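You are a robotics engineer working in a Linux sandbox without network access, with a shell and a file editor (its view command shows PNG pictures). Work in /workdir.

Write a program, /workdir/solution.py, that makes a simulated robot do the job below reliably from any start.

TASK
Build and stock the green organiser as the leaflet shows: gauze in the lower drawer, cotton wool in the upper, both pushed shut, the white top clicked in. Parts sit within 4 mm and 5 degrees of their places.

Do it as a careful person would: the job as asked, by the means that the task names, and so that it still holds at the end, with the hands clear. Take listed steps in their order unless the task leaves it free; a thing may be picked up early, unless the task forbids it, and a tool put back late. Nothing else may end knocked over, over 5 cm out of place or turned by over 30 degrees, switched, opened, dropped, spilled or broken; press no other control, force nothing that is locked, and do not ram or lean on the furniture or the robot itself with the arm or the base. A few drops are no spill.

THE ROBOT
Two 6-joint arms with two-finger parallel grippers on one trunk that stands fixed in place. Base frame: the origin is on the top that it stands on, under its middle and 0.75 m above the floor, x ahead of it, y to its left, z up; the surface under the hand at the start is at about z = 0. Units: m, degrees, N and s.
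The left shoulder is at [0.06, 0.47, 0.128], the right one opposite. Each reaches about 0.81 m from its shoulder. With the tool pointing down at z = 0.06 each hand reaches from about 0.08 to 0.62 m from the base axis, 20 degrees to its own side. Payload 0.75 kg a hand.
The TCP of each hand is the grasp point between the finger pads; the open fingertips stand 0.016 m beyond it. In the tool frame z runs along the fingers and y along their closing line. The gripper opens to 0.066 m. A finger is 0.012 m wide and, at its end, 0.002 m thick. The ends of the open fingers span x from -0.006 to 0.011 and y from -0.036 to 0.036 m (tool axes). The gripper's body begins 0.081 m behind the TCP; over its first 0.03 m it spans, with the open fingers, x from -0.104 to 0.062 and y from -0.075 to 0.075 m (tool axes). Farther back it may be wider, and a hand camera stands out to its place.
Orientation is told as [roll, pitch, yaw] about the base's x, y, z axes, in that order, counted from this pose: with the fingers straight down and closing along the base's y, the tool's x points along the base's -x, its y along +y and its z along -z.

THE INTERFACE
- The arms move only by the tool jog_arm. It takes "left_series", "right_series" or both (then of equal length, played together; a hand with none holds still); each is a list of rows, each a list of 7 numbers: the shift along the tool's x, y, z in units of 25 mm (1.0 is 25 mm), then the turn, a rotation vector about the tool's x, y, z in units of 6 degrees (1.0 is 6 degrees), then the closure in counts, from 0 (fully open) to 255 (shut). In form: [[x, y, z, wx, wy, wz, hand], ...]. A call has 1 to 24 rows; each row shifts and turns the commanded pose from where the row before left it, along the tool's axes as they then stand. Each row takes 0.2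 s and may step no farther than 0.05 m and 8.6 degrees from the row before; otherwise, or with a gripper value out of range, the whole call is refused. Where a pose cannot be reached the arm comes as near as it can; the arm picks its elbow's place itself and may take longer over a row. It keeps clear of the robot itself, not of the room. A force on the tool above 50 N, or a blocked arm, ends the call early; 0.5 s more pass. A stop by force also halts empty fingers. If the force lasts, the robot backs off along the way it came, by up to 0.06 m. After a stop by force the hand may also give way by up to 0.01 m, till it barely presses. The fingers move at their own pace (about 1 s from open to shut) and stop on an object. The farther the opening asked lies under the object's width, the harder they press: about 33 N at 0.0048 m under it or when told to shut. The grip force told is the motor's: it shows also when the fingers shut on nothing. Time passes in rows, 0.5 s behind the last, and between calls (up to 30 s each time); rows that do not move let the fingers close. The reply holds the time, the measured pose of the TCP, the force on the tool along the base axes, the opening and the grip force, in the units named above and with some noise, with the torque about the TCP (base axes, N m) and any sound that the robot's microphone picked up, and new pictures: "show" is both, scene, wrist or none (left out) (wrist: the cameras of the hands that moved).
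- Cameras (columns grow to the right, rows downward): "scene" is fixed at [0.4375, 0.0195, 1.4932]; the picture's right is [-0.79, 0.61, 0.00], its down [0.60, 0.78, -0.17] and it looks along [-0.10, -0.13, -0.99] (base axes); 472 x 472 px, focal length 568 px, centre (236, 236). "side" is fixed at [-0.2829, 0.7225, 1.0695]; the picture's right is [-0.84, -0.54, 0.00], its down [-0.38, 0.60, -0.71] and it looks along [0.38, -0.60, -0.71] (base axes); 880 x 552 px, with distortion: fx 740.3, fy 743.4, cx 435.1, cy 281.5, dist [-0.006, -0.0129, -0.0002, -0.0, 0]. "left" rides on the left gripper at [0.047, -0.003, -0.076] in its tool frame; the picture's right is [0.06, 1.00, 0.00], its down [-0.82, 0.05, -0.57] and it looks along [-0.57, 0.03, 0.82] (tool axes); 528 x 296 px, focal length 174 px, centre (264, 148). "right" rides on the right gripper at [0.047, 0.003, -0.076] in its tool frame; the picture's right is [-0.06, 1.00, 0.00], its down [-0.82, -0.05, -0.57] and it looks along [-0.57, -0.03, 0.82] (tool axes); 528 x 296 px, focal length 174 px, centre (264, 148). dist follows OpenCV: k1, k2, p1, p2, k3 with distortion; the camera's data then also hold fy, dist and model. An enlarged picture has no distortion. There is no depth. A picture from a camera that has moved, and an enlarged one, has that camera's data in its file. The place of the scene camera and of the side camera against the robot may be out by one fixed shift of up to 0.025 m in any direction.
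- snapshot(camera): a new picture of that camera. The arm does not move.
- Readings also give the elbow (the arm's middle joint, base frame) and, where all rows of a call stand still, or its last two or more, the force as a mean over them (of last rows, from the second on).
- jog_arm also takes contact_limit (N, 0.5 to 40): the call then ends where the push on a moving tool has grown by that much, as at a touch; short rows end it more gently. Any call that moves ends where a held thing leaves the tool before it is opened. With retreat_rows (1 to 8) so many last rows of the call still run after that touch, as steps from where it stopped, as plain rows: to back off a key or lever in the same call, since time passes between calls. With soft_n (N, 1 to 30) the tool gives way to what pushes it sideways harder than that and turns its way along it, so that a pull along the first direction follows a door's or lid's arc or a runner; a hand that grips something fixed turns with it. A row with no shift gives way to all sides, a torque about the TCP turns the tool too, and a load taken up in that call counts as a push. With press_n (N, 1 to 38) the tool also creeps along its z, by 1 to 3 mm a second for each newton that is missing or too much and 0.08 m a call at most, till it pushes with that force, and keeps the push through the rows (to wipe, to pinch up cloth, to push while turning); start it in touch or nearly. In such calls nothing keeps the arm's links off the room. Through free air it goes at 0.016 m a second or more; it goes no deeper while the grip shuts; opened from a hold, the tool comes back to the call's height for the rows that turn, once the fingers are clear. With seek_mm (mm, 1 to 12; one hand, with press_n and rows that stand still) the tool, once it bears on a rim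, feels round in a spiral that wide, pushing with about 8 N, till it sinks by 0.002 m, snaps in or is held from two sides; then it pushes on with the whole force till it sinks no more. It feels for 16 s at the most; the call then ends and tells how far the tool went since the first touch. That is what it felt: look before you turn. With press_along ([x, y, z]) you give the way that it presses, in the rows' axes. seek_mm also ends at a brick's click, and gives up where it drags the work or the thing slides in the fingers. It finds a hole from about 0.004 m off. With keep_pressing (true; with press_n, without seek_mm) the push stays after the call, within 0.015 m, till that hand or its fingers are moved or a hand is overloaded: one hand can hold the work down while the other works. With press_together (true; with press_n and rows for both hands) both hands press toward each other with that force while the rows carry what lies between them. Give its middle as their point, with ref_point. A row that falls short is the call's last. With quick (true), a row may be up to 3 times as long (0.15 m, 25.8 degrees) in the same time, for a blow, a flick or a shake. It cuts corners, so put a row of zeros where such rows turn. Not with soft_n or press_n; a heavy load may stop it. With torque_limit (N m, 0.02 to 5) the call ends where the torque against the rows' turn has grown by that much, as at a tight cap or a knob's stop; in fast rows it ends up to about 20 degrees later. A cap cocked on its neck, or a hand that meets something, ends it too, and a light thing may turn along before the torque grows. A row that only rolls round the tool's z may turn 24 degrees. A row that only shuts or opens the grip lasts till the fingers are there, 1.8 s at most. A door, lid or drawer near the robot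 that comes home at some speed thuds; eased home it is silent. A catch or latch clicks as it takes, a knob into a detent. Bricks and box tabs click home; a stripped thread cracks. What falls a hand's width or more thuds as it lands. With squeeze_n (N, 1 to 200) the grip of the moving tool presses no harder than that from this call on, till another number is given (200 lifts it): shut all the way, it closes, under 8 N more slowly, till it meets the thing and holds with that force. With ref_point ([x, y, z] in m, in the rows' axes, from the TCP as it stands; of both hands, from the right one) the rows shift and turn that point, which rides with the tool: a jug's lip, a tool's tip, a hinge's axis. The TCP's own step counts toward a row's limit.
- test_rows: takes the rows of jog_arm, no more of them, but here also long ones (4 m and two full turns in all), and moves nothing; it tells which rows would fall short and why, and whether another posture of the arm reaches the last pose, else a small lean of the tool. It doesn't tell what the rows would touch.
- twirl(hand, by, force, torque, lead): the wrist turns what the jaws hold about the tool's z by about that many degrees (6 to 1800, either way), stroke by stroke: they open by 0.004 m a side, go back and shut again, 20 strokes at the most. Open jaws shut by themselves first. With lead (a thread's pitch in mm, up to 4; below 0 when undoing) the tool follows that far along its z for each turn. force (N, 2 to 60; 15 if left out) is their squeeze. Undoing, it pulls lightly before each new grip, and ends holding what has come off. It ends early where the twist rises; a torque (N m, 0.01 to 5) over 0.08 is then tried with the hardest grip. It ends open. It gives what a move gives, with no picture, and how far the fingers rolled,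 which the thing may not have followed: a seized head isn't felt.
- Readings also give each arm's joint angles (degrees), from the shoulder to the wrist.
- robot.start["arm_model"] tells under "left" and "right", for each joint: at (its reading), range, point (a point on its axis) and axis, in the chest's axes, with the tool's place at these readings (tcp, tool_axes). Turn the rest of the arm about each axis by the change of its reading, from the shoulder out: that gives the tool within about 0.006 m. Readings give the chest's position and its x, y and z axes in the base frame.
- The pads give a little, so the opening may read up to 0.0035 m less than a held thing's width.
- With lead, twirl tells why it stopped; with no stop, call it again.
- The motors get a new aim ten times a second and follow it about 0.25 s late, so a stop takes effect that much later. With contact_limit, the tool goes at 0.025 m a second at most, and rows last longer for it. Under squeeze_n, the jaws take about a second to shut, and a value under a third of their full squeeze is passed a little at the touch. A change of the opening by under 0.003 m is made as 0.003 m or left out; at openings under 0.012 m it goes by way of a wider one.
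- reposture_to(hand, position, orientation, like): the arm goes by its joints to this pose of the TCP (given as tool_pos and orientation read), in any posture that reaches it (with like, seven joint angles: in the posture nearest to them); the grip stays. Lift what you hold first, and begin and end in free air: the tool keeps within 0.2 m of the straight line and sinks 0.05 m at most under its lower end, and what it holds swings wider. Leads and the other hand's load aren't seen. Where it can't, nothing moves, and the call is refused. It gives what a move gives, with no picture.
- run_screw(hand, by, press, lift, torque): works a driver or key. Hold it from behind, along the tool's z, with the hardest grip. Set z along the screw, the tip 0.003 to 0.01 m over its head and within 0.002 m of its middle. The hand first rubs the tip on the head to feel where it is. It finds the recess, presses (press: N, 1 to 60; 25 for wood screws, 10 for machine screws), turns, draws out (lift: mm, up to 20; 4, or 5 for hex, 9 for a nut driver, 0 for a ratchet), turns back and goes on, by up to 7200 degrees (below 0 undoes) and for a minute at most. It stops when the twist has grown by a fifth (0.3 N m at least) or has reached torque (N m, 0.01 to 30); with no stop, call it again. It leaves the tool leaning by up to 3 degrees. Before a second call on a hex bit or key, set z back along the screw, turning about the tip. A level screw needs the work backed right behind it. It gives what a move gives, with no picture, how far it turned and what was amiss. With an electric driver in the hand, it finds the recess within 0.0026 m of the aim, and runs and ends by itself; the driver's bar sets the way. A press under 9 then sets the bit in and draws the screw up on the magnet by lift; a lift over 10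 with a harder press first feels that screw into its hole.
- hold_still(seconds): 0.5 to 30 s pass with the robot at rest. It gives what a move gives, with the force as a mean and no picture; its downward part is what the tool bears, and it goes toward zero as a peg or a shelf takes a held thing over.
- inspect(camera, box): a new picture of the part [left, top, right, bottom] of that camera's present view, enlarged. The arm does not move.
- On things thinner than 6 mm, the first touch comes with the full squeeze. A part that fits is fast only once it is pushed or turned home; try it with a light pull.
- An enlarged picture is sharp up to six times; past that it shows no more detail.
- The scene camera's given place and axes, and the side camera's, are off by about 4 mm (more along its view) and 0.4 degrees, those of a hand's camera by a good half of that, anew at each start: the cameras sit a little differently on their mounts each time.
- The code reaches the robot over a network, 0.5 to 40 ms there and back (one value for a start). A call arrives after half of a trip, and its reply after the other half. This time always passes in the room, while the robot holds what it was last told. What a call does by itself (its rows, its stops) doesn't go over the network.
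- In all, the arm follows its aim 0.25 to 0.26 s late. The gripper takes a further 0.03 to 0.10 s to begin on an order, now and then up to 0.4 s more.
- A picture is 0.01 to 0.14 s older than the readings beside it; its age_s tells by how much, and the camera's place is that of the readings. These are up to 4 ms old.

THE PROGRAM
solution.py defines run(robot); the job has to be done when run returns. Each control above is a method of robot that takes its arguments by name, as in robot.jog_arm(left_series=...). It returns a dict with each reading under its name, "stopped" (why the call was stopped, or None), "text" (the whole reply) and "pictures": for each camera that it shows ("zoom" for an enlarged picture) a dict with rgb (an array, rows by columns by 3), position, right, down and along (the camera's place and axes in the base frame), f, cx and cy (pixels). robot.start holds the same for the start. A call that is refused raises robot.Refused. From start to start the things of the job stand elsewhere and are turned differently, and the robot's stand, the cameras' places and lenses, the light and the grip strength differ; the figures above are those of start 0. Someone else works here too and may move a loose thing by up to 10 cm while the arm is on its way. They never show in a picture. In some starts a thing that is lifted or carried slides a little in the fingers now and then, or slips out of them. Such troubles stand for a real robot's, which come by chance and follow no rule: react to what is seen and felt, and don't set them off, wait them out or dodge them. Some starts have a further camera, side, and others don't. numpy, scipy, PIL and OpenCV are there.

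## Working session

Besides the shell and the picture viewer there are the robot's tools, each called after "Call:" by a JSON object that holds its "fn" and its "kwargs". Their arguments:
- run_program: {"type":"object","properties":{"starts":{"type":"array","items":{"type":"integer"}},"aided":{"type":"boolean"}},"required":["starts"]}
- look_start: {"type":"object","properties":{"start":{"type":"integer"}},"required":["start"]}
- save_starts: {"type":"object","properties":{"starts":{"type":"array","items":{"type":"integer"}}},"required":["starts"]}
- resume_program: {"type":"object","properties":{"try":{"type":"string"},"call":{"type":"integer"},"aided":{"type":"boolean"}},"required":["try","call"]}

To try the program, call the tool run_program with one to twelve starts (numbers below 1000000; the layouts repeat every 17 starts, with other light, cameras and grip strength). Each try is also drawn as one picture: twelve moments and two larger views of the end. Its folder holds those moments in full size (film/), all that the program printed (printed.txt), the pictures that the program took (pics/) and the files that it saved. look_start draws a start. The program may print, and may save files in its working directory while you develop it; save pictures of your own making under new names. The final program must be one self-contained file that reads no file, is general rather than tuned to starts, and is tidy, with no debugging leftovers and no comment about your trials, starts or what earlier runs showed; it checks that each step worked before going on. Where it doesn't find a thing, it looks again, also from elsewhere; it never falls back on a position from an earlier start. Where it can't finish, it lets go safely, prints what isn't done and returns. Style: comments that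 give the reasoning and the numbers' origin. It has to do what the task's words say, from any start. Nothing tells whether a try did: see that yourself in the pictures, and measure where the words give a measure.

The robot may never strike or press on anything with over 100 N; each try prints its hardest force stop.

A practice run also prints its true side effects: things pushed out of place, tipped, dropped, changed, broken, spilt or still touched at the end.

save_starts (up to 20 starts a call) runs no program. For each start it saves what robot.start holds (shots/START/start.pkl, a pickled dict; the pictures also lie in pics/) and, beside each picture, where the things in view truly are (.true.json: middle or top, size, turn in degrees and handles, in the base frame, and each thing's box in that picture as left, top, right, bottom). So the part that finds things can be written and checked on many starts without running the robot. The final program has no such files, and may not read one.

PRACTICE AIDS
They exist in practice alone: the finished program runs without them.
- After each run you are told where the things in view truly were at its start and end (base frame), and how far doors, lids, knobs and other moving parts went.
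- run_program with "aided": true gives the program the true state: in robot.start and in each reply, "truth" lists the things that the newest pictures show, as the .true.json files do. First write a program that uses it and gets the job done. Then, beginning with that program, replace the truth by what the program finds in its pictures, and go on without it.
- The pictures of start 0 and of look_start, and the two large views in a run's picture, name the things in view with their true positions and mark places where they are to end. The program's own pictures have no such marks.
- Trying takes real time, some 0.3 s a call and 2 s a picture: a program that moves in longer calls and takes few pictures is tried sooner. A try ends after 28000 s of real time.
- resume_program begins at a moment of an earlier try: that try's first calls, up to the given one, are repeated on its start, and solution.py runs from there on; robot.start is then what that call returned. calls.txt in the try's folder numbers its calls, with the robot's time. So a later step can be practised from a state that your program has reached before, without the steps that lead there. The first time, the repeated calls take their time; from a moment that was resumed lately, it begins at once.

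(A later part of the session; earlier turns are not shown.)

```bash
cd /workdir && cat src/d_vision.py src/e_body.py src/f_world.py
```

```text
# --------------------------------------------------------------------------------------
# Pictures, and fitting a shape's edges to them
# --------------------------------------------------------------------------------------

class View:
    """A picture with its camera. `camera` is the pose of (right, down, along) in the frame
    in which things are to be measured; `screens` are the bodies that may hide things."""

    def __init__(self, picture, camera=None, screens=()):
        self.rgb = np.asarray(picture["rgb"], np.float32)
        self.f = float(picture["f"])
        self.centre = np.array([picture["cx"], picture["cy"]], float) - 0.5   # to pixel indices
        self.size = np.array(self.rgb.shape[1::-1])
        self.camera = given_camera(picture) if camera is None else camera
        self.screens = list(screens)
        self.smooth = cv2.GaussianBlur(self.rgb, (0, 0), 0.6)

    def pixels(self, points):
        local = apply(inverse(self.camera), points)
        depth = local[..., 2:]
        return np.where(depth > 0.01, local[..., :2] / np.maximum(depth, 0.01) * self.f + self.centre, -1e4)

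    def rays(self, pixels):
        flat = (np.asarray(pixels, float) - self.centre) / self.f
        return np.concatenate([flat, np.ones_like(flat[..., :1])], -1) @ self.camera[:3, :3].T

    def at_height(self, pixels, z):
        rays = self.rays(pixels)
        return self.camera[:3, 3] + rays * (z - self.camera[2, 3]) / rays[..., 2:]

    def shows(self, points, border=3):
        pixels = self.pixels(points)
        shown = ((pixels >= border) & (pixels < self.size - 1 - border)).all(-1)
        for body in self.screens:
            back = inverse(body.pose)
            shown[shown] = ~body.solids.cut(apply(back, self.camera[:3, 3]), apply(back, points[shown]), body.berth)
        return shown

    def but(self, **changes):
        other = copy.copy(self)
        other.__dict__.update(changes)
        return other

    def shrunk(self, factor):
        rgb = cv2.resize(self.rgb, None, fx=1 / factor, fy=1 / factor, interpolation=cv2.INTER_AREA)
        return self.but(rgb=rgb, smooth=cv2.GaussianBlur(rgb, (0, 0), 0.6), size=np.array(rgb.shape[1::-1]),
                        f=self.f / factor, centre=(self.centre + 0.5) / factor - 0.5)

    def without(self, *bodies):
        return self.but(screens=[body for body in self.screens if body not in bodies])

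    def edges(self, shape, T, scale):
        """The shape's edge points in view: their indices, pixels and normals in the picture."""
        index = shape.edges_seen(apply(inverse(T), self.camera[:3, 3]) / scale)
        index = index[self.shows(apply(T, shape.points[index] * scale))]
        points = apply(T, shape.points[index] * scale)
        pixels = self.pixels(points)
        tangents = self.pixels(points + MM * shape.along[index] @ T[:3, :3].T) - pixels
        return index, pixels, unit(tangents)[:, ::-1] * (1, -1)

    def skin(self, shape, T, scale):
        """Each of the shape's colours that is in view, with the pixels at which it should show."""
        index = shape.skin_seen(apply(inverse(T), self.camera[:3, 3]) / scale)
        index = index[self.shows(apply(T, shape.skin[index] * scale))]
        pixels, colours = self.pixels(apply(T, shape.skin[index] * scale)), shape.colours[index]
        return [(name, pixels[colours == name]) for name in np.unique(colours) if name != "any"]


def given_camera(picture):
    u, _, vt = np.linalg.svd(np.array([picture["right"], picture["down"], picture["along"]], float).T)
    return pose(picture["position"], u @ vt)


def sample(image, pixels):
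    """The image between its pixels, at an array of (column, row)."""
    flat = pixels.reshape(-1, 2).astype(np.float32)
    padded = np.resize(flat, (-(-len(flat) // 1000), 1000, 2))   # remap limits a map's sides
    values = cv2.remap(image, padded, None, cv2.INTER_LINEAR, borderMode=cv2.BORDER_REPLICATE)
    return values.reshape(-1, *image.shape[2:])[:len(flat)].reshape(*pixels.shape[:-1], *image.shape[2:])


def colour_maps(view):
    """How well each pixel fits each colour that the models name, from 0 to 1."""
    def ramp(values, no, yes):
        return np.clip((values - no) / (yes - no), 0, 1)

    log = np.log(view.smooth + 5)
    light = log.mean(-1)
    tint = log - light[..., None]
    chroma = np.abs(tint).max(-1)
    cast = np.median(tint[chroma <= max(0.15, np.percentile(chroma, 20))], axis=0)   # most of the room is grey
    red, green, blue = np.moveaxis(tint - cast, -1, 0)
    green, warm, light = green - (red + blue) / 2, red - blue, light - np.percentile(light, 97)
    grey, blue = ramp(green, 0.14, 0.07) * ramp(abs(warm - 0.03), 0.3, 0.14), ramp(warm + green.clip(0), -0.2, -0.45)
    white, bright = grey * ramp(light, -1.15, -0.75), grey * ramp(light, -0.45, -0.2)
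    return {"green": ramp(green, 0.08, 0.17), "knob": ramp(green, 0.06, 0.15), "white": white, "bright": bright,
            "pale": (white + bright) / 2, "black": ramp(light, -0.6, -1.0), "wood": ramp(warm, 0.15, 0.33),
            "brown": ramp(warm, 0.05, 0.2) * ramp(light, -0.6, -0.95),
            "label": np.maximum(white, blue) * ndimage.maximum_filter(ndimage.uniform_filter(blue, 4), 31)}


def edge_motion(view, shape, T, scale, index, pixels, normals):
    """The edge points' weights, and how each moves across its edge with the shape's shift, turn and growth."""
    local = shape.points[index] * scale
    points = apply(T, local)
    eye_frame = apply(inverse(view.camera), points)
    pull = np.c_[normals, -(normals * eye_frame[:, :2]).sum(1) / eye_frame[:, 2]] * view.f / eye_frame[:, 2:]
    pull = pull @ view.camera[:3, :3].T @ T[:3, :3]
    # Points that crowd together in the picture tell no more than a few would.
    apart = np.linalg.norm(view.pixels(points + 3 * MM * shape.along[index] @ T[:3, :3].T) - pixels, axis=1)
    return shape.weight[index] * np.minimum(apart / 4, 1), np.c_[pull, np.cross(local, pull), (local * pull).sum(1)]


def edge_offers(view, shape, T, scale, reach):
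    """Across each visible edge point of the shape, the picture's strongest edges within `reach` px:
    their offsets (px) and merits (0 to 1), followed by what edge_motion gives."""
    index, pixels, normals = view.edges(shape, T, scale)
    if len(index) < 3:
        return None
    offsets = np.arange(-reach - 1, reach + 1.01, 0.5)
    lengthwise = normals[:, None, None, ::-1] * (-1, 1) * np.array([-2, -1, 0, 1, 2])[:, None]
    spots = pixels[:, None, None] + normals[:, None, None] * offsets[:, None, None] + lengthwise
    profile = sample(view.smooth, spots).mean(2)
    slope = profile[:, 2:] - profile[:, :-2]
    shade = slope.mean(-1)
    strength = np.sqrt(shade ** 2 + 2 * ((slope - shade[..., None]) ** 2).sum(-1))
    before, here, after = strength[:, :-2], strength[:, 1:-1], strength[:, 2:]
    place = offsets[2:-2] + 0.25 * (after - before) / np.maximum(2 * here - before - after, 1e-6)
    contrast = here / (profile[:, 2:-2].mean(-1) + 20)
    merit = np.where((here >= before) & (here > after), contrast ** 2 / (contrast ** 2 + 0.03 ** 2), 0)
    merit *= np.sqrt(here / (here.max(1, keepdims=True) + 1e-6))

    points = apply(T, shape.points[index] * scale)
    lighter = ((view.pixels(points + MM * shape.lighter[index] @ T[:3, :3].T) - pixels) * normals).sum(1)
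    merit *= np.where(shade[:, 1:-1] * np.sign(lighter)[:, None] < -0.7 * here, 0.35, 1)
    best = np.argsort(-merit, axis=1)[:, :4]
    return (np.take_along_axis(place, best, 1), np.take_along_axis(merit, best, 1),
            *edge_motion(view, shape, T, scale, index, pixels, normals))


def doubt(shifts, turns, growth=1e-6, about=(0, 0, 0)):
    """Covariance of a pose and scale: shifts in mm, turns in degrees about a point of the shape."""
    spread = np.diag(np.r_[np.broadcast_to(shifts, 3) * MM, np.broadcast_to(turns, 3) * DEG, growth])
    spread[:3, 3:6] = np.cross(about, spread[3:6, 3:6]).T
    return spread @ spread.T


CHANCE = 0.3             # the share of a shape's edges that a wrong pose finds in a busy picture


@dataclass
class Fit:
    pose: np.ndarray
    scale: float
    match: float = 0.0            # share of the expected edges that a picture shows; of several, the worst
    support: float = 0.0          # weighted number of edge points found, likewise
    covariance: np.ndarray = None
    evidence: float = -np.inf     # support beyond what chance gives, less a price for straying from the belief
    drift: np.ndarray = None      # shift, turn and growth from the belief, for one view after another
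    view: View = None             # the first of the views

    @property
    def is_sound(self):
        return self.match > 0.42 and self.support > 12

    def beats(self, other):
        return self.evidence > 1.2 * other.evidence + 5

    def weakest_match(self, shape):
        """The match in the direction where it is worst. If a long thing has been shifted
        lengthwise, its sides still match, but its ends do not."""
        offers = self.view and edge_offers(self.view, shape, self.pose, self.scale, 3)
        if not offers:
            return 0.0
        place, merit, weight, _ = offers
        normals = self.view.edges(shape, self.pose, self.scale)[2]
        met = (merit * np.exp(-0.5 * (place / 1.5) ** 2)).max(1)
        return eigh((normals.T * weight * met) @ normals + np.eye(2), (normals.T * weight) @ normals + 2 * np.eye(2))[0][0]


def drift_to(thing, T):
    return np.r_[numbers(inverse(thing.pose) @ T), 0]


def fit_edges(views, thing, covariance, drift, reach=6, seeds=24):
    """Refines a thing's drift, believed to be none with that covariance, till its edges meet the pictures'.

    Thin walls give double edges and so false minima; several seeds are annealed side by side.
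    """
    fit = failure = Fit(thing.pose, thing.scale, covariance=covariance, drift=0 * drift)
    random = np.random.default_rng(0)
    # Neighbouring points err alike, so their pull is reckoned as that of points 1.5 px in doubt.
    stiffness = inverse(covariance) * 1.5 ** 2
    for span, count in ((reach, seeds), (max(3, reach / 2), seeds // 2 + 1), (2, 1)):
        offers = [edge_offers(view, thing.shape, thing.pose @ small(d), thing.scale * (1 + d[6]), span)
                  for view, d in zip(views, drift.reshape(-1, 7))]
        if None in offers:
            return failure
        places, merits, weights, motions = zip(*offers)
        place, merit, weight, motion = *map(np.concatenate, (places, merits, weights)), block_diag(*motions)
        seed_spread = inverse((motion.T * weight) @ motion / weight.sum() * 16 / span ** 2 + stiffness / 2)
        steps = random.standard_normal((count, len(drift))) @ np.linalg.cholesky((seed_spread + seed_spread.T) / 2).T
        steps[0] = 0
        for blur in np.geomspace(span / 2.5, 0.6, 8):
            miss = place - (steps @ motion.T)[..., None]
            share = merit * np.exp(-0.5 * np.minimum((miss / blur) ** 2, 60))
            met = share.max(-1)
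            share *= (weight / (share.sum(-1) + 0.15))[..., None]
            normal = (motion.T * share.sum(-1)[:, None]) @ motion + stiffness
            pull = (share * miss).sum(-1) @ motion - (drift + steps) @ stiffness
            steps += np.linalg.solve(normal, pull[..., None])[..., 0]
        evidence = (met - CHANCE) @ weight - 0.3 * np.einsum("si,ij,sj->s", drift + steps, stiffness, drift + steps)
        best = np.argmax(evidence)
        drift = np.ravel([[*numbers(small(d) @ small(step)), d[6] + step[6]] for d, step in zip(drift.reshape(-1, 7), steps[best].reshape(-1, 7))])
        supports = block_diag(*weights) @ met[best]
        fit = Fit(thing.pose @ small(drift), thing.scale * (1 + drift[6]), min(supports / list(map(sum, weights))), min(supports),
                  inverse(normal[best]) * 1.5 ** 2, evidence[best], drift, views[0])
    return fit


def edge_maps(view, blur):
    """How near each pixel lies to an edge of each of eight directions, less the clutter there."""
    log = np.log(view.smooth + 20)   # makes edges equally strong in dim and in bright light
    dx, dy = (cv2.Sobel(log, cv2.CV_32F, *order, scale=1 / 8) for order in ((1, 0), (0, 1)))
    xx, yy, xy = ((a * b).mean(-1) for a, b in ((dx, dx), (dy, dy), (dx, dy)))
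    angle = 0.5 * np.arctan2(2 * xy, xx - yy)
    merit = (xx + yy) / (xx + yy + 0.04 ** 2)
    maps = np.dstack([cv2.GaussianBlur(merit * np.cos(angle - k * math.pi / 8) ** 16, (0, 0), blur) for k in range(8)])
    return (maps - 0.7 * maps.mean(-1, keepdims=True)) * max(blur, 1)


def direction_of(normals):
    return np.round(np.arctan2(normals[..., 1], normals[..., 0]) * 8 / math.pi).astype(int) % 8


def search_edges(view, shape, variants, scale, reach, depths, keep=4):
    """Poses that are worth refining: the outline of each variant of the pose, at several
    relative distances, is slid over the picture by up to `reach` px."""
    pad = reach + 60
    maps = np.pad(edge_maps(view, 1.6), ((pad, pad), (pad, pad), (0, 0)))
    steps = np.arange(-reach, reach + 1, 2)
    slides = ((steps[:, None] * maps.shape[1] + steps) * 8).ravel()
    typical = variants[len(variants) // 2]
    index = view.edges(shape, typical, scale)[0]
    index = index[shape.weight[index] > 0.5]
    if len(index) < 8:
        return []
    index = index[np.linspace(0, len(index) - 1, min(len(index), 400)).astype(int)]
    middle, eye = apply(typical, shape.points[index].mean(0) * scale), view.camera[:3, 3]
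    found = []
    for variant, depth in itertools.product(variants, depths):
        T = pose((middle - eye) * (depth - 1)) @ variant
        points = apply(T, shape.points[index] * scale)
        pixels = view.pixels(points)
        tangents = view.pixels(points + MM * shape.along[index] @ T[:3, :3].T) - pixels
        columns, rows = (np.clip(pixels.round(), -59, view.size + 58).astype(int) + pad).T
        cells = (rows * maps.shape[1] + columns) * 8 + direction_of(tangents[:, ::-1] * (1, -1))
        score = maps.ravel()[slides[:, None] + cells].mean(1).reshape(len(steps), -1)
        score *= 1 - 0.15 * np.add.outer(steps ** 2, steps ** 2) / reach ** 2   # along a straight edge, all slides do alike
        peaks = np.argwhere((score == ndimage.maximum_filter(score, 3)) & (score >= 0.85 * score.max()))
        found += [(score[r, c], T, np.array([steps[c], steps[r]])) for r, c in peaks]
    chosen = []
    for _, T, slide in sorted(found, key=lambda item: -item[0]):
        if len(chosen) < keep and all(norm(slide - other) > 4 for _, other in chosen):
            chosen.append((T, slide))
    poses = []
    for T, slide in chosen:
        old, new = unit(view.rays([view.pixels(middle), view.pixels(middle) + slide]))
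        poses.append(pose(eye, rot(np.cross(old, new))) @ pose(-eye) @ T)
    return poses


def locate(view, thing, covariance, reach=0, variants=None, depths=(1,)):
    """Fits a thing near where it is believed to be; with `reach` (px) its outline is searched for first."""
    view = view.without(thing)
    stray = thing.shape.roughness * view.f / norm(thing.centre - view.camera[:3, 3])
    if stray > 1:
        view, reach = view.shrunk(stray), round(reach / stray)
    starts = [thing.pose]
    if reach:
        starts += search_edges(view, thing.shape, variants or [thing.pose], thing.scale, reach, depths)
    best = max((fit_edges([view], thing, covariance, drift_to(thing, start)) for start in starts), key=lambda fit: fit.evidence)
    return fit_edges([view], thing, covariance, best.drift, 4)


def triangulate(views, thing, covariance, *search):
    """Fits a thing to each of two views and to both at once. Returns the best fit and the part of the drift that it tells."""
    halves, both = (slice(7), slice(7, 14)), [view.without(thing) for view in views]
    singles = [locate(view, thing, covariance[half, half], *search) for view, half in zip(views, halves)]
    joint = [fit_edges(both, thing, covariance, np.concatenate([fit.drift for fit in singles]), 4)]
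    if joint[0].match < 0.65:
        # One view alone is easily wrong about the distance.
        for (view, half, fit), farther in itertools.product(zip(views, halves, singles), (-0.04, -0.02, 0, 0.02, 0.04)):
            drift = drift_to(thing, pose(farther * (thing.centre - view.camera[:3, 3])) @ fit.pose)
            joint.append(fit_edges(both, thing, covariance, covariance[:, half] @ np.linalg.solve(covariance[half, half], drift), seeds=12))
    return max([*zip(singles, halves), *zip(joint, itertools.repeat(slice(14)))], key=lambda item: (item[0].is_sound, item[0].evidence))


# --------------------------------------------------------------------------------------
# The robot's body. Joints: waist, shoulder, elbow, forearm roll, wrist pitch, wrist spin.
# --------------------------------------------------------------------------------------

def hinge(axis, angles, offset=(0, 0, 0)):
    """Poses shifted by `offset` and then turned about y or z by each of the angles."""
    i, j = {"y": (2, 0), "z": (0, 1)}[axis]
    T = np.tile(pose(offset), (*np.shape(angles), 1, 1))
    T[..., i, i] = T[..., j, j] = np.cos(angles)
    T[..., j, i] = np.sin(angles)
    T[..., i, j] = -T[..., j, i]
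    return T


class Chain:
    """An arm's kinematics, with the lengths taken from the robot's own description.
    Its methods work on single poses and on arrays of them."""

    def __init__(self, model, chest):
        points = np.array(model["point"])
        self.shoulder = points[1] + chest
        upper = points[3] - points[1]
        ahead = np.cross(model["axis"][1], EZ)
        self.upper = norm(upper)
        self.crank = math.atan2(upper @ ahead, upper[2]) - model["at"][1] * DEG   # the upper arm is L-shaped
        self.fore = norm(points[5] - points[3])
        self.hand = norm(model["tcp"] - points[5])

    def frames(self, q):
        """Poses of the upper arm, the forearm and the tool; z runs along each."""
        q = np.moveaxis(np.asarray(q, float), -1, 0)
        upper = hinge("z", q[0], self.shoulder) @ hinge("y", q[1])
        fore = upper @ hinge("y", q[2], self.upper * np.array([math.sin(self.crank), 0, math.cos(self.crank)]))
        tool = fore @ hinge("z", q[3], self.fore * EZ) @ hinge("y", q[4]) @ hinge("z", q[5], self.hand * EZ)
        return upper, fore, tool

    def tool(self, q):
        return self.frames(q)[2]

    def joints(self, T):
        """The elbow-up solution for a tool pose. Out of reach, the elbow comes out straight."""
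        x, y, z = np.moveaxis(T[..., :3, 3] - self.hand * T[..., :3, 2] - self.shoulder, -1, 0)
        out = np.hypot(x, y)
        cosine = (out ** 2 + z ** 2 - self.upper ** 2 - self.fore ** 2) / (2 * self.upper * self.fore)
        bend = np.arccos(np.clip(cosine, -1, 1))
        lean = np.arctan2(out, z) - np.arctan2(self.fore * np.sin(bend), self.upper + self.fore * np.cos(bend))
        waist = np.arctan2(y, x)
        rest = np.swapaxes(hinge("z", waist) @ hinge("y", lean + bend), -1, -2) @ T
        return np.stack([waist, lean - self.crank, bend + self.crank, np.arctan2(rest[..., 1, 2], rest[..., 0, 2]),
                         np.arccos(np.clip(rest[..., 2, 2], -1, 1)), np.arctan2(rest[..., 2, 1], -rest[..., 2, 0])], -1)

    def eased(self, T):
        """The pose, leaned about the TCP by up to 8 degrees if that is needed to keep the elbow bent."""
        wrist = T[:3, 3] - self.hand * T[:3, 2] - self.shoulder
        excess = norm(wrist) - 0.975 * (self.upper + self.fore)
        if excess < 0:
            return T
        axis = np.cross(T[:3, 2], unit(wrist))
        return pose(T[:3, 3], rot(unit(axis) * min(excess / self.hand / norm(axis), 8 * DEG)) @ T[:3, :3])


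# The links as solids (mm, in the frames that Chain.frames gives), measured from enlarged pictures.
# The round shafts and the bulge at the elbow were measured by touch; they take more room than pictures show.
UPPER_ARM = solids_mm(box((-20, 20), (-52, 52), (-20, 60)), drum(25, 60, 300), box((28, 72), (-48, 48), (280, 320)),
                      np.vstack([ring(r, side * y, 12) for r, y in ((39, 43), (29, 65), (9, 76)) for side in (-1, 1)])[:, [0, 2, 1]] + (28, 0, 300))
FOREARM = solids_mm(box((-18, 18), (-55, 55), (-15, 50)), drum(27, 50, 200), drum(47, 200, 255), drum(35, 255, 320))
OUTRIGGER = solids_mm(box((-118, -62), (-27, 27), (-145, -95)), box((-62, -42), (-27, 27), (-140, -118)))
PALM = solids_mm(box((-38, 20), (-76, 76), (-108, -78)), box((20, 62), (-14, 14), (-104, -72)),
                 box((-42, 20), (-25, 25), (-135, -108)), box((-30, 30), (-25, 25), (-215, -135)))
PEDESTAL = solids_mm(drum(105, -140, -50), drum(65, -50, 25))
MAST = solids_mm(np.vstack([ring(58, -10, 12), ring(58, 60, 12), ring(45, 125, 12) - (8, 0, 0)]),
                 np.vstack([ring(35, 125, 8) - (14, 0, 0), ring(35, 580, 8) - (170, 0, 0)]))
TIP = 16 * MM            # the fingertips stand this far beyond the TCP


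@lru_cache(maxsize=None)
def fingers(opening_mm):
    blade = np.vstack([box((-6, 6), (0, 2.4), (TIP / MM,)), box((-22, 22), (0, 24), (-40,))])
    root = np.array([(x, y, z) for x, z in ((22, -40), (33, -56), (33, -62), (25, -85), (-38, -85), (-22, -40)) for y in (0, 24)])
    return solids_mm(*[(part + (0, opening_mm / 2, 0)) * (1, side, 1) for part in (blade, root) for side in (-1, 1)])


# Postures that are used, in degrees: a little inside the joints' ranges, and away from where a small step of
# the tool takes a large one of the joints. That is the straight elbow, the straight wrist and the wrist
# above the shoulder, which is told by a seventh number: the shoulder's angle plus half the elbow's.
LOWEST, HIGHEST = np.array([[-170, -95, 32, -168, 14, -168, 14], [170, 67, 165, 168, 123, 168, 180]]) * DEG
EASE = np.array([20, 12, 35, 40, 30, 25, 10]) * DEG


def strain(q):
    """0 for easy postures, rising toward the ends of the ranges, infinite beyond them."""
    q = np.concatenate([q, q[..., 1:2] + q[..., 2:3] / 2], -1)
    room = np.minimum(q - LOWEST, HIGHEST - q) / EASE
    return np.where(room.min(-1) < 0, np.inf, (np.clip(1 - room, 0, 1) ** 2).sum(-1))


def sweep(a, b):
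    """About how far the parts of the arm travel between two postures (m)."""
    return np.linalg.norm((np.asarray(a) - b) * (0.55, 0.55, 0.4, 0.22, 0.22, 0.12), axis=-1)


# --------------------------------------------------------------------------------------
# What stands around the arms
# --------------------------------------------------------------------------------------

@dataclass(eq=False)
class Body:
    solids: Solids
    pose: np.ndarray
    berth: float = 0.0            # extra room that it gets because its place is in doubt


class Thing(Body):
    """A part of the kit, where it was last seen."""

    def __init__(self, name, shape, T, scale, berth=0.0):
        self.name, self.shape, self.berth = name, shape, berth
        self.haunts = []          # poses at which to look first if it gets lost near them
        self.resize(T, scale)

    def resize(self, T, scale):
        self.solids, self.pose, self.scale = Solids([corners * scale for corners in self.shape.corner_sets]), T, scale

    @property
    def corners(self):
        return apply(self.pose, self.solids.bounds)

    @property
    def centre(self):
        return apply(self.pose, self.solids.middle)

    def placed(self, T):
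        other = copy.copy(self)
        other.pose = T
        return other

    def yawed(self, limit, step):
        return swivelled(self.pose, self.centre, EZ, range(-limit, limit + 1, step))

    def at(self, x=0.0, y=0.0, z=0.0):
        """A shift given in the model's mm."""
        return pose(np.array([x, y, z]) * MM * self.scale)


def meet(a, b, room=4 * MM):
    """Do two bodies come nearer than that?"""
    return a.solids.gaps(b.solids, (inverse(a.pose) @ b.pose)[None], room)[0] < room


# The workplace (mm). Its frame lies on the table under the shelf's near front corner, x along the shelf.
SHELF = box((-6, 492), (-168, 0), (369, 390))
MAT = box((17, 576), (204, 1027), (-0.5, 0))
SAMPLE = [box((415, 575), (425, 677), (0, 45)), box((415, 575), (581, 677), (45, 110))]   # a finished organiser
VERGE = box((-8, 17), (204, 1027), (-2, -1))   # bare table along the mat; only its colour counts
WORKPLACE = Shape([SHELF, MAT, *SAMPLE, VERGE], lambda x, y, z: "any" if z > 1 else "black" if x > 17 else "white", spacing=8)
WORKPLACE.weight[WORKPLACE.points[:, 2] < -0.1 * MM] = 0
FURNITURE = [solids_mm(SHELF, box((30, 492), (-168, -90), (390, 520)), box((50, 492), (-90, -15), (390, 440))),
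             solids_mm(*[box((x, 576), (y, 690), (0, z)) for x, y, z in ((407, 415, 52), (407, 572, 118), (460, 415, 118))]),   # the sample
             solids_mm(box((-300, 620), (-200, -168), (0, 700))), solids_mm(box((576, 620), (-200, 1200), (0, 700)))]
FURNITURE += [solids_mm([(x + d, y, z) for d in (-10, 10) for y, z in ((-168, 227), (-150, 227), (-168, 369), (-30, 369))])
              for x in (66, 397)]                                                   # the shelf's brackets
LEAFLET = Shape([[(x + d, y, z) for y in (-209, 209) for x, z in ((0, 0), (149, 261)) for d in (0, 3)]], "white", spacing=8)
TABLE = solids_mm(box((-600, 1200), (-1200, 1200), (-200, 0)))
CLUTTER = 135 * MM       # no part of the kit is taller, even standing on a board
ANYWHERE = solids_mm(box((180, 800), (-600, 600), (0, 121)), box((0, 180), (-340, 340), (0, 121)))   # where parts may stand
WORK_AREA = (-0.03, 0.68), (-0.65, 0.62)
```

```bash
cd /workdir && cat src/g_arm.py src/h_bench.py
```

```text
# --------------------------------------------------------------------------------------
# Moving an arm. Postures and poses are the true ones, that is, the readings plus the joints' offsets.
# --------------------------------------------------------------------------------------

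ROW_TIME, MAX_ROWS = 0.2, 23   # a call's 24th row is kept for settling
ROW_UNITS = np.repeat([25 * MM, 6 * DEG], 3)
FULL_OPENING = 66 * MM
EMPTY = 0.7 * MM         # the thinnest wall reads more than twice this in the grip
FRICTION = np.array([0.12, 0.62, 0.45, 0.03, 0.2, 0.2]) * DEG   # how far each joint trails its aim
STIFFNESS = np.array([43, 265, 227, 78, 37, 10])                # N m per radian by which a joint is held off its aim
SCATTER = 0.12 * DEG     # a joint sticks and slips, so each of its moves ends about this far off
FREE = 14 * MM           # room kept on the way through open air
BACK = shift(z=-35 * MM)   # along the tool: takes the fingertips off what they held


@dataclass
class Hand:
    opening: float = FULL_OPENING
    load: Thing = None
    grip: np.ndarray = None       # the load's pose in the tool frame
    source: np.ndarray = None     # the load's poses just above where it was taken, and there


class Arm:
    def __init__(self, bench, name):
        self.bench, self.name = bench, name
        start = bench.robot.start
        self.chain = Chain(start["arm_model"][name], np.array(start["chest position"]))
        self.hand, self.closure = Hand(), 0
        self.offsets = np.zeros(6)
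        self.take_readings(start)
        self.given_mount = inverse(self.read_tool) @ given_camera(start["pictures"][name])
        self.mount = self.given_mount
        self.berth = 15 * MM      # till the offsets are known
        self.forget_command()

    def take_readings(self, reply):
        roll, pitch, yaw = np.radians(reply[self.name + "_orientation"])
        self.read_tool = pose(reply[self.name + "_tool_pos"], rot(EZ * yaw) @ rot(EY * pitch) @ rot(EX * roll)) @ DOWN
        self.hand.opening = max(reply[self.name + "_gripper_width"], 0.0)
        load = self.hand.load
        if load and self.hand.opening < EMPTY:
            self.hand.load = None
            self.bench.lose(load)
        elif load:
            load.pose = self.tool @ self.hand.grip

    def forget_command(self):
        """At the start, after a stop and after rows that fell short, the robot's aim is about where the tool is."""
        self.command, self.droop = self.read_tool, np.zeros(6)

    @property
    def joints(self):
        return self.chain.joints(self.read_tool) + self.offsets

    @property
    def tool(self):
        return self.chain.tool(self.joints)

    @property
    def other(self):
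        return next(arm for arm in self.bench.arms if arm is not self)

    def strain(self, q):
        return strain(q - self.offsets)

    # ---- room

    def parts(self, postures, hand):
        upper, fore, tool = self.chain.frames(np.atleast_2d(postures))
        parts = [(UPPER_ARM, upper), (FOREARM, fore), (OUTRIGGER, tool), (PALM, tool), (fingers(round(hand.opening / MM)), tool)]
        return parts + ([(hand.load.solids, tool @ hand.grip)] if hand.load else [])

    def bodies(self, postures=None, hand=None, berth=0.0):
        parts = self.parts(self.joints if postures is None else postures, hand or Hand(self.hand.opening))
        return [Body(solids, T, berth + self.berth) for solids, poses in parts for T in poses]

    def obstacles(self):
        return self.bench.bodies() + self.other.bodies(berth=6 * MM)

    def clearance(self, postures, hand, obstacles, enough=FREE):
        """For each posture, the least room around the arm and its load, up to `enough`."""
        parts = self.parts(postures, hand)
        least = FOREARM.gaps(OUTRIGGER, inverse(parts[1][1]) @ parts[2][1], 1 * MM) + enough - 1 * MM
        for body in obstacles:
            if body is not hand.load:
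                back, berth = inverse(body.pose), math.hypot(body.berth, self.berth)
                for solids, poses in parts[1:] if body.solids is PEDESTAL else parts:
                    least = np.minimum(least, body.solids.gaps(solids, back @ poses, enough + berth) - berth)
        return least

    def is_free(self, postures, obstacles, hand=None):
        return self.clearance(postures, hand or self.hand, obstacles) > FREE - 0.1 * MM

    # ---- rows

    def jog(self, rows, **options):
        reply = self.bench.call("jog_arm", **{self.name + "_series": rows}, **options)
        if reply["stopped"] or "out of reach" in reply["text"]:
            self.forget_command()
        return reply

    def follow(self, postures, in_air=True, may_stop=True):
        """One row for each posture and one to settle. Each joint's aim leads it by its friction and droop."""
        start, here, side, rows = self.joints, self.joints, np.zeros(6), []
        trust = np.where(np.abs(postures[-1] - here) > 4 * DEG, 0.7, 0.3)
        for q in (*postures, postures[-1]):
            moves = np.abs(q - here) > 0.04 * DEG
            here, side = np.where(moves, q, here), np.where(moves, np.sign(q - here), side)
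            aim = self.chain.tool(here - self.offsets + self.droop + side * FRICTION)
            step = numbers(inverse(self.command) @ aim)
            step /= max(1, norm(step[:3]) / (49 * MM), norm(step[3:]) / (8.4 * DEG))   # the longest row allowed
            rows.append([*map(float, step / ROW_UNITS), self.closure])
            self.command = self.command @ small(step)
        reply = self.jog(rows)
        if reply["stopped"] and may_stop:
            self.back_off([start, *postures])
            raise Setback(f"the {self.name} arm was {reply['stopped']}")
        if in_air:
            self.droop += trust * np.abs(side) * np.clip(here - self.joints, -1.5 * DEG, 1.5 * DEG)
        return reply

    def back_off(self, postures):
        """Goes back the way it came, and from now on keeps farther from the furniture that was near."""
        here = self.joints
        for body in self.bench.fixtures[1:]:
            body.berth += 5 * MM * (not self.is_free(here, [body])[0])
        self.follow(postures[max(sweep(postures, here).argmin() - 1, 0)::-1], in_air=False, may_stop=False)

    def swing(self, goal):
        """Straight through joint space, easing in and out."""
        start = self.joints
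        tools = self.chain.tool(np.linspace(start, goal, 11))
        pace = np.max([np.divide(gap(a, b), (34 * MM, 6 * DEG)) for a, b in zip(tools, tools[1:])]) * 10
        calls = math.ceil(pace / (MAX_ROWS - 3) + 1e-9)
        for end in np.linspace(start, goal, calls + 1)[1:]:
            rows = np.arange(math.ceil(pace / calls) + 2)
            speed = np.minimum(np.minimum(rows + 1, rows[::-1] + 1), 3)
            self.follow(self.joints + np.outer(np.cumsum(speed) / speed.sum(), end - self.joints))

    def line(self, start, goal, step, turn_step=4 * DEG):
        distance, angle = gap(start, goal)
        count = max(1, math.ceil(max(distance / step, angle / turn_step)))
        return self.chain.joints(np.array([between(start, goal, (k + 1) / count) for k in range(count)]))

    def glide(self, *goals, speed=0.06, **options):
        """The tool goes along straight lines."""
        postures = np.vstack([self.line(a, b, speed * ROW_TIME) for a, b in zip((self.tool, *goals), goals)])
        for part in np.array_split(postures, math.ceil(len(postures) / MAX_ROWS)):
            self.follow(part, **options)

    def steer(self, goal, points, gauge):
        """Corrects till the points (tool frame) are where the goal has them, by as few joints as will do.
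        The gauge is a matrix that turns a miss into parts of what is allowed."""
        def misses(q):
            return ((apply(goal, points) - apply(self.chain.tool(q), points)) @ gauge).ravel()

        for _ in range(8):
            here, miss = self.joints, misses(self.joints)
            if np.abs(miss).max() < 1:
                return
            if sweep(here, self.chain.joints(goal)) > 12 * MM:
                self.glide(goal)
                continue
            rates = np.transpose([(miss - misses(here + 1e-4 * axis)) / 1e-4 for axis in np.eye(6)])
            choices = []
            for used in itertools.product((1, 0), repeat=6):
                change = np.linalg.lstsq(rates * used, miss, rcond=1e-3)[0]
                choices.append((norm(miss - rates @ change) ** 2 + norm(rates * used * SCATTER) ** 2, change))
            change = min(choices, key=lambda choice: choice[0])[1]
            if not change.any():
                return
            self.follow([here + change])

    def press(self, force):
        """Leans the fingertips on what they touch and eases off again. Each joint's aim is moved by just
        what gives its share of the force, so that nothing is pushed sideways."""
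        here = self.joints
        tips = apply_each(self.chain.tool(here + 1e-4 * np.eye(6)), TIP * EZ[None])[:, 0]
        torques = (tips - apply(self.tool, TIP * EZ)) @ force / 1e-4
        return self.follow(here + np.outer(np.r_[0.1:1:8j, 1, 1, 1:0:5j], torques / STIFFNESS), in_air=False)

    @contextmanager
    def venture(self):
        """Whatever is done within, a setback brings the tool straight back to where it is now."""
        start = self.tool
        try:
            yield
        except Setback:
            self.glide(start, speed=0.03, in_air=False)
            raise

    def set_opening(self, opening, **options):
        closure = round(255 * (1 - min(opening / FULL_OPENING, 1)))
        if closure != self.closure:
            self.closure = closure
            self.jog([[0.0] * 6 + [closure]], **options)

    def back_out(self, opening):
        self.hand.load = None
        self.set_opening(opening)
        self.glide(self.chain.eased(self.tool @ BACK), in_air=False)

    # ---- routes

    def stations(self, count):
        """Random easy postures with the hand above the clutter."""
        random = self.bench.random
        places = self.chain.shoulder * (1, 1, 0) + random.uniform((-0.16, -0.5, CLUTTER + 0.04), (0.44, 0.5, 0.38), (count, 3))
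        q = self.chain.joints(np.array([pose(p, rot(np.r_[random.normal(0, 0.35, 2), 0]) @ rot(EZ * random.uniform(-4, 4))) @ DOWN
                                        for p in places]))
        return q[self.strain(q) < 1]

    def travel(self, goal):
        if sweep(goal, self.joints) > 2 * MM:
            for q in Router(self, goal).route():
                self.swing(q)

    def travel_to_any(self, postures, reserved=()):
        """Goes to the first of the postures that is free, also of the reserved bodies, and within reach."""
        obstacles = self.obstacles() + list(reserved)
        free = (q for q in postures if self.strain(q) < np.inf and self.is_free(q, obstacles)[0])
        for q in itertools.islice(free, 3):
            try:
                return self.travel(q)
            except Setback:
                continue
        raise Setback(f"no free place for the {self.name} arm")

    def give_way(self, reserved):
        """Leaves the reserved bodies' space, if it can with 50 mm to spare."""
        if not self.is_free(self.joints, reserved)[0]:
            stations = self.stations(800)
            room = self.clearance(stations, self.hand, reserved, 50 * MM)
            self.travel_to_any(stations[np.argsort(sweep(stations, self.joints) - 10 * room)], reserved)

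    def viewpoints(self, target, distances, slants, count=800):
        """Postures that put the target into the upper half of the picture, which the fingers leave clear."""
        random = self.bench.random
        tools = [pose(target) @ turn(EZ, random.uniform(-math.pi, math.pi)) @ turn(EY, random.uniform(*slants) * DEG)
                 @ shift(z=random.uniform(*distances)) @ DOWN @ turn(EZ, random.uniform(-math.pi, math.pi))
                 @ turn(EX, -18 * DEG) @ inverse(self.mount) for _ in range(count)]
        q = self.chain.joints(np.array(tools))
        return q[self.strain(q) < 1]


class Router:
    """Finds postures for an arm to swing through; if it can, over the clutter, which may have been moved."""

    STEP = 12 * MM

    def __init__(self, arm, goal):
        self.arm, self.ends, obstacles = arm, np.array([arm.joints, goal]), arm.obstacles()
        # What the arm seems to be in already is reckoned apart, or that would excuse it from clearing the rest.
        entered = [body for body in obstacles if arm.clearance(arm.joints, arm.hand, [body])[0] < 0]
        self.groups = [(group, arm.clearance(self.ends, arm.hand, group).clip((-np.inf, 0)) - 1.5 * MM)
                       for group in ([body for body in obstacles if body not in entered], *zip(entered))]
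        self.growth, self.plenty = 0.06, FREE - 0.1 * MM

    def roomy(self, q):
        """Near a tight end, less room will do."""
        gain = self.growth * sweep(q[:, None], self.ends)
        return np.all([self.arm.clearance(q, self.arm.hand, group) >= (rooms + gain).min(1).clip(max=self.plenty)
                       for group, rooms in self.groups], axis=0)

    def passes(self, a, b):
        q = np.linspace(a, b, 3 + int(sweep(a, b) / self.STEP))
        return all(self.roomy(q[k::3]).all() for k in range(3))

    def raised(self, q):
        arm = self.arm
        lowest = min(apply(poses[0], solids.corners)[:, 2].min() for solids, poses in arm.parts(q, arm.hand)[2:])
        for rise in np.arange(arm.bench.table + CLUTTER + FREE - lowest, 10 * MM, -30 * MM):
            higher = arm.chain.joints(shift(z=rise) @ arm.chain.tool(q))
            if arm.strain(higher) < np.inf and self.passes(q, higher):
                return [q, higher]
        return [q]

    def targets(self, routes):
        """Postures anywhere, and around the ends of the routes."""
        arm, random = self.arm, self.arm.bench.random
        tips = np.array([routes[k][-1] for k in random.integers(len(routes), size=30)])
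        nudges = np.array([pose(step) for step in random.normal(0, 0.07, (len(tips), 3))])
        q = np.vstack([arm.stations(30), arm.chain.joints(nudges @ arm.chain.tool(tips)),
                       tips + random.normal(0, 20 * DEG, tips.shape) * random.integers(2, size=tips.shape)])
        return q[arm.strain(q) < np.inf]

    def grow(self, routes, targets):
        """Adds to the routes the nearest one's extension toward each target, as far as there is room. Returns these."""
        tips = np.array([route[-1] for route in routes])
        nearest = sweep(targets[:, None], tips).argmin(1)
        ends, going = tips[nearest], np.arange(len(targets))
        while len(going):
            parts = (np.arange(4) * self.STEP / (sweep(targets[going], ends[going])[:, None] + 1e-9)).clip(max=1)
            q = ends[going, None] + parts[..., None] * (targets - ends)[going, None]
            steps = self.roomy(q[:, 1:].reshape(-1, 6)).reshape(-1, 3).cumprod(1).sum(1)
            ends[going] = q[np.arange(len(q)), steps]
            going = going[(steps == 3) & (parts[:, 3] < 1)]
        longer = [routes[k] + [end] for k, end in zip(nearest, ends)]
        routes += [route for route in longer if sweep(*route[-2:]) > MM]
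        return longer

    def shortened(self, route):
        short, rest = route[:1], route[1:]
        while rest:
            k = next((k for k in range(len(rest) - 1, 0, -1) if self.passes(short[-1], rest[k])), 0)
            short, rest = short + [rest[k]], rest[k + 1:]
        return short

    def route(self):
        if sweep(*self.ends) < 0.1 and self.passes(*self.ends):
            return self.ends[1:]
        out, home = map(self.raised, self.ends)
        if self.passes(out[-1], home[-1]):
            return out[1:] + home[::-1]
        # Two trees of routes grow from the ends by turns, till they meet. Each round settles for less room.
        trees = [out, out[:1]], [home, home[:1]]
        for k, (self.growth, self.plenty) in enumerate(np.linspace((self.growth, self.plenty), (0, -0.7 * self.arm.berth), 40)):
            grown = self.grow(trees[k % 2], self.targets(trees[k % 2]))
            answers = self.grow(trees[1 - k % 2], np.array([route[-1] for route in grown]))
            whole = [(a + b[-2::-1])[::(-1) ** k] for a, b in zip(grown, answers) if sweep(a[-1], b[-1]) < MM]
            if whole:
                return self.shortened(min(whole, key=lambda route: sweep(route[1:], route[:-1]).sum()))[1:]
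        raise Setback(f"no free way for the {self.arm.name} arm")


# --------------------------------------------------------------------------------------
# The robot, its cameras and what it knows of the bench
# --------------------------------------------------------------------------------------

class Bench:
    def __init__(self, robot):
        self.robot = robot
        self.random = np.random.default_rng(0)
        self.arms = [Arm(self, "left"), Arm(self, "right")]
        self.lenses = {name: View(robot.start["pictures"][name]) for name in ("scene", "left", "right")}
        self.things, self.fixtures, self.boards = [], [], []
        self.unseen = [Body(ANYWHERE, pose())]   # space in which things may stand that are not yet found
        self.lost = []            # the things whose place is not known
        self.sounds = ""          # what the microphone has picked up
        self.shell, self.table, self.workplace = Thing("shell", SHELL, pose(), 1.08), 0.0, pose()
        self.shell_origin = None  # its pose when it was first found

    @property
    def loose(self):
        return [thing for thing in self.things if not self.in_shell(thing)]

    @property
    def around_shell(self):
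        return self.fixtures[1:] + self.boards + self.loose

    def in_shell(self, thing):
        """Is it the shell, or does it sit in the shell and go wherever that goes?"""
        points = apply(inverse(self.shell.pose) @ thing.pose, thing.solids.wire)
        return not self.holds(thing) and (np.abs(points[:, :2]) < self.shell.solids.high[:2] - 10 * MM).all(1).any()

    def holds(self, thing):
        return any(arm.hand.load is thing for arm in self.arms)

    def free_arm(self, point):
        return min(self.arms, key=lambda arm: (bool(arm.hand.load), norm(arm.chain.shoulder - point)))

    def lose(self, thing):
        if thing in self.things and not self.holds(thing):
            self.things.remove(thing)
            self.lost.append(thing)

    def move_shell(self, T):
        motion = T @ inverse(self.shell.pose)
        for thing in list(filter(self.in_shell, self.things + self.lost)):
            thing.pose = motion @ thing.pose
        self.shell.haunts = [T]

    def call(self, control, **arguments):
        reply = getattr(self.robot, control)(**arguments)
        self.sounds += str(reply.get("heard", ""))
        for arm in self.arms:
            arm.take_readings(reply)
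        return reply

    def furnish(self, workplace, leaflet):
        self.workplace = workplace
        self.fixtures = [Body(TABLE, shift(z=self.table)), Body(MAST, pose(), 5 * MM), leaflet]
        self.fixtures += [Body(PEDESTAL, pose(arm.chain.shoulder)) for arm in self.arms]
        self.fixtures += [Body(solids, workplace, leaflet.berth) for solids in FURNITURE]

    def bodies(self, but=None):
        missed = [self.shell] if self.shell in self.lost else []   # as a rule it has only been nudged
        return [body for body in self.fixtures + self.boards + self.unseen + self.things + missed if body is not but]

    def screens(self, eye=None):
        """What may hide things from an arm's camera, or else from the scene camera."""
        arms = [arm.bodies(berth=3 * MM) for arm in self.arms if arm is not eye]
        own = [Body(fingers(round(eye.hand.opening / MM)), eye.tool, 1 * MM + eye.berth / 5)] if eye else []
        return self.things + [Body(body.solids, body.pose) for body in self.fixtures[1:]] + sum(arms, own)

    def look(self, eye, points=None, margin=0.0):
        """A view from an arm's camera or the scene camera, enlarged to show the points with a margin."""
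        name = eye.name if eye else "scene"
        lens = self.lenses[name].but(camera=eye.tool @ eye.mount) if eye else self.lenses[name]
        low, high = np.zeros(2), lens.size
        if points is not None:
            spread = np.concatenate([points + margin * way for way in np.vstack([np.eye(3), -np.eye(3)])])
            pixels = lens.pixels(spread).clip(0, lens.size)
            span = lens.size * max(1 / 6, *(np.ptp(pixels, axis=0) / lens.size))   # sharp up to six times
            low = ((pixels.min(0) + pixels.max(0) - span) / 2).clip(0, lens.size - span)
            high = low + span
        picture = self.robot.inspect(camera=name, box=[round(float(v)) for v in (*low, *high)])["pictures"]["zoom"]
        if eye:
            eye.read_tool = given_camera(picture) @ inverse(eye.given_mount)   # finer than the readings
        return View(picture, eye.tool @ eye.mount if eye else lens.camera, self.screens(eye))


def adjust(bench, sightings):
    """Finds the joints' offsets, the cameras' mounts and the shell's pose and size that explain all
    sightings of the shell, each given as (arm, joint readings, camera, fit). Returns their misfits."""
    shell = bench.shell

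    def unpack(x):
        return (shell.pose @ level(*x[:4]), shell.scale * (1 + x[4]),
                {arm: (v[:6], arm.given_mount @ small(v[6:])) for arm, v in zip(bench.arms, x[5:].reshape(2, 12))})

    # Beyond the fit's own doubt, the arms' bending is left unexplained, most of it up and down.
    weights = [inverse(np.linalg.cholesky((fit.covariance + doubt((0.5, 0.5, 1.2), 0.12))[:6, :6])) for *_, fit in sightings]
    spread = np.r_[0.05, 0.05, 0.05, 0.2, 0.03, np.tile(np.repeat([2 * DEG, 2 * DEG, 3 * MM, 0.4 * DEG], 3), 2)]

    def residuals(x):
        T, scale, arms = unpack(x)
        rows = []
        for (arm, readings, camera, fit), weight in zip(sightings, weights):
            offsets, mount = arms[arm]
            seen = scaled(inverse(camera) @ fit.pose, scale / fit.scale)   # one picture cannot tell size from distance
            rows.append(weight @ numbers(inverse(arm.chain.tool(readings + offsets) @ mount @ seen) @ T))
        return np.concatenate(rows + [x / spread])

    result = least_squares(residuals, np.zeros(len(spread)), x_scale=spread, loss="soft_l1", f_scale=3.0)
    T, scale, arms = unpack(result.x)
    shell.resize(T, scale)
    bench.table = T[2, 3]
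    for arm, (offsets, mount) in arms.items():
        arm.offsets, arm.mount = offsets, mount
    return np.abs(result.fun[:6 * len(sightings)]).reshape(-1, 6).max(1)


def calibrate(bench):
    """Each arm looks at the shell from postures that differ as much as they can."""
    shell, sightings = bench.shell, []
    for arm in bench.arms:
        postures = arm.viewpoints(shell.centre, (0.2, 0.32), (0, 42), 1500)
        postures = postures[arm.is_free(postures, bench.bodies())]
        chosen = sorted(postures, key=lambda q: sweep(q, arm.joints))[:1]
        while len(chosen) < min(7, len(postures)):
            chosen.append(max(postures, key=lambda q: min(norm((q - c) / postures.std(0)) for c in chosen)))
        arm.other.give_way(arm.bodies([arm.joints, *chosen], berth=6 * MM))
        while chosen:
            chosen.sort(key=lambda q: -sweep(q, arm.joints))
            with suppress(Setback):
                arm.travel(chosen.pop())
                known = sum(sighting[0] is arm for sighting in sightings)
                view = bench.look(arm, shell.corners, 10 * MM if known > 1 else 40 * MM)
                fit = locate(view, shell, doubt(20, 5), 60, shell.yawed(5, 5), (0.92, 0.96, 1, 1.04, 1.08))
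                if fit.match > 0.45:
                    sightings.append((arm, arm.joints - arm.offsets, view.camera, fit))
                    adjust(bench, sightings)
    if sightings:
        sightings = list(itertools.compress(sightings, adjust(bench, sightings) < 8))
    if any(sum(sighting[0] is arm for sighting in sightings) < 5 for arm in bench.arms):
        raise Setback("too few views of the shell agree")
    adjust(bench, sightings)
    for arm in bench.arms:
        arm.berth = 0.0
```

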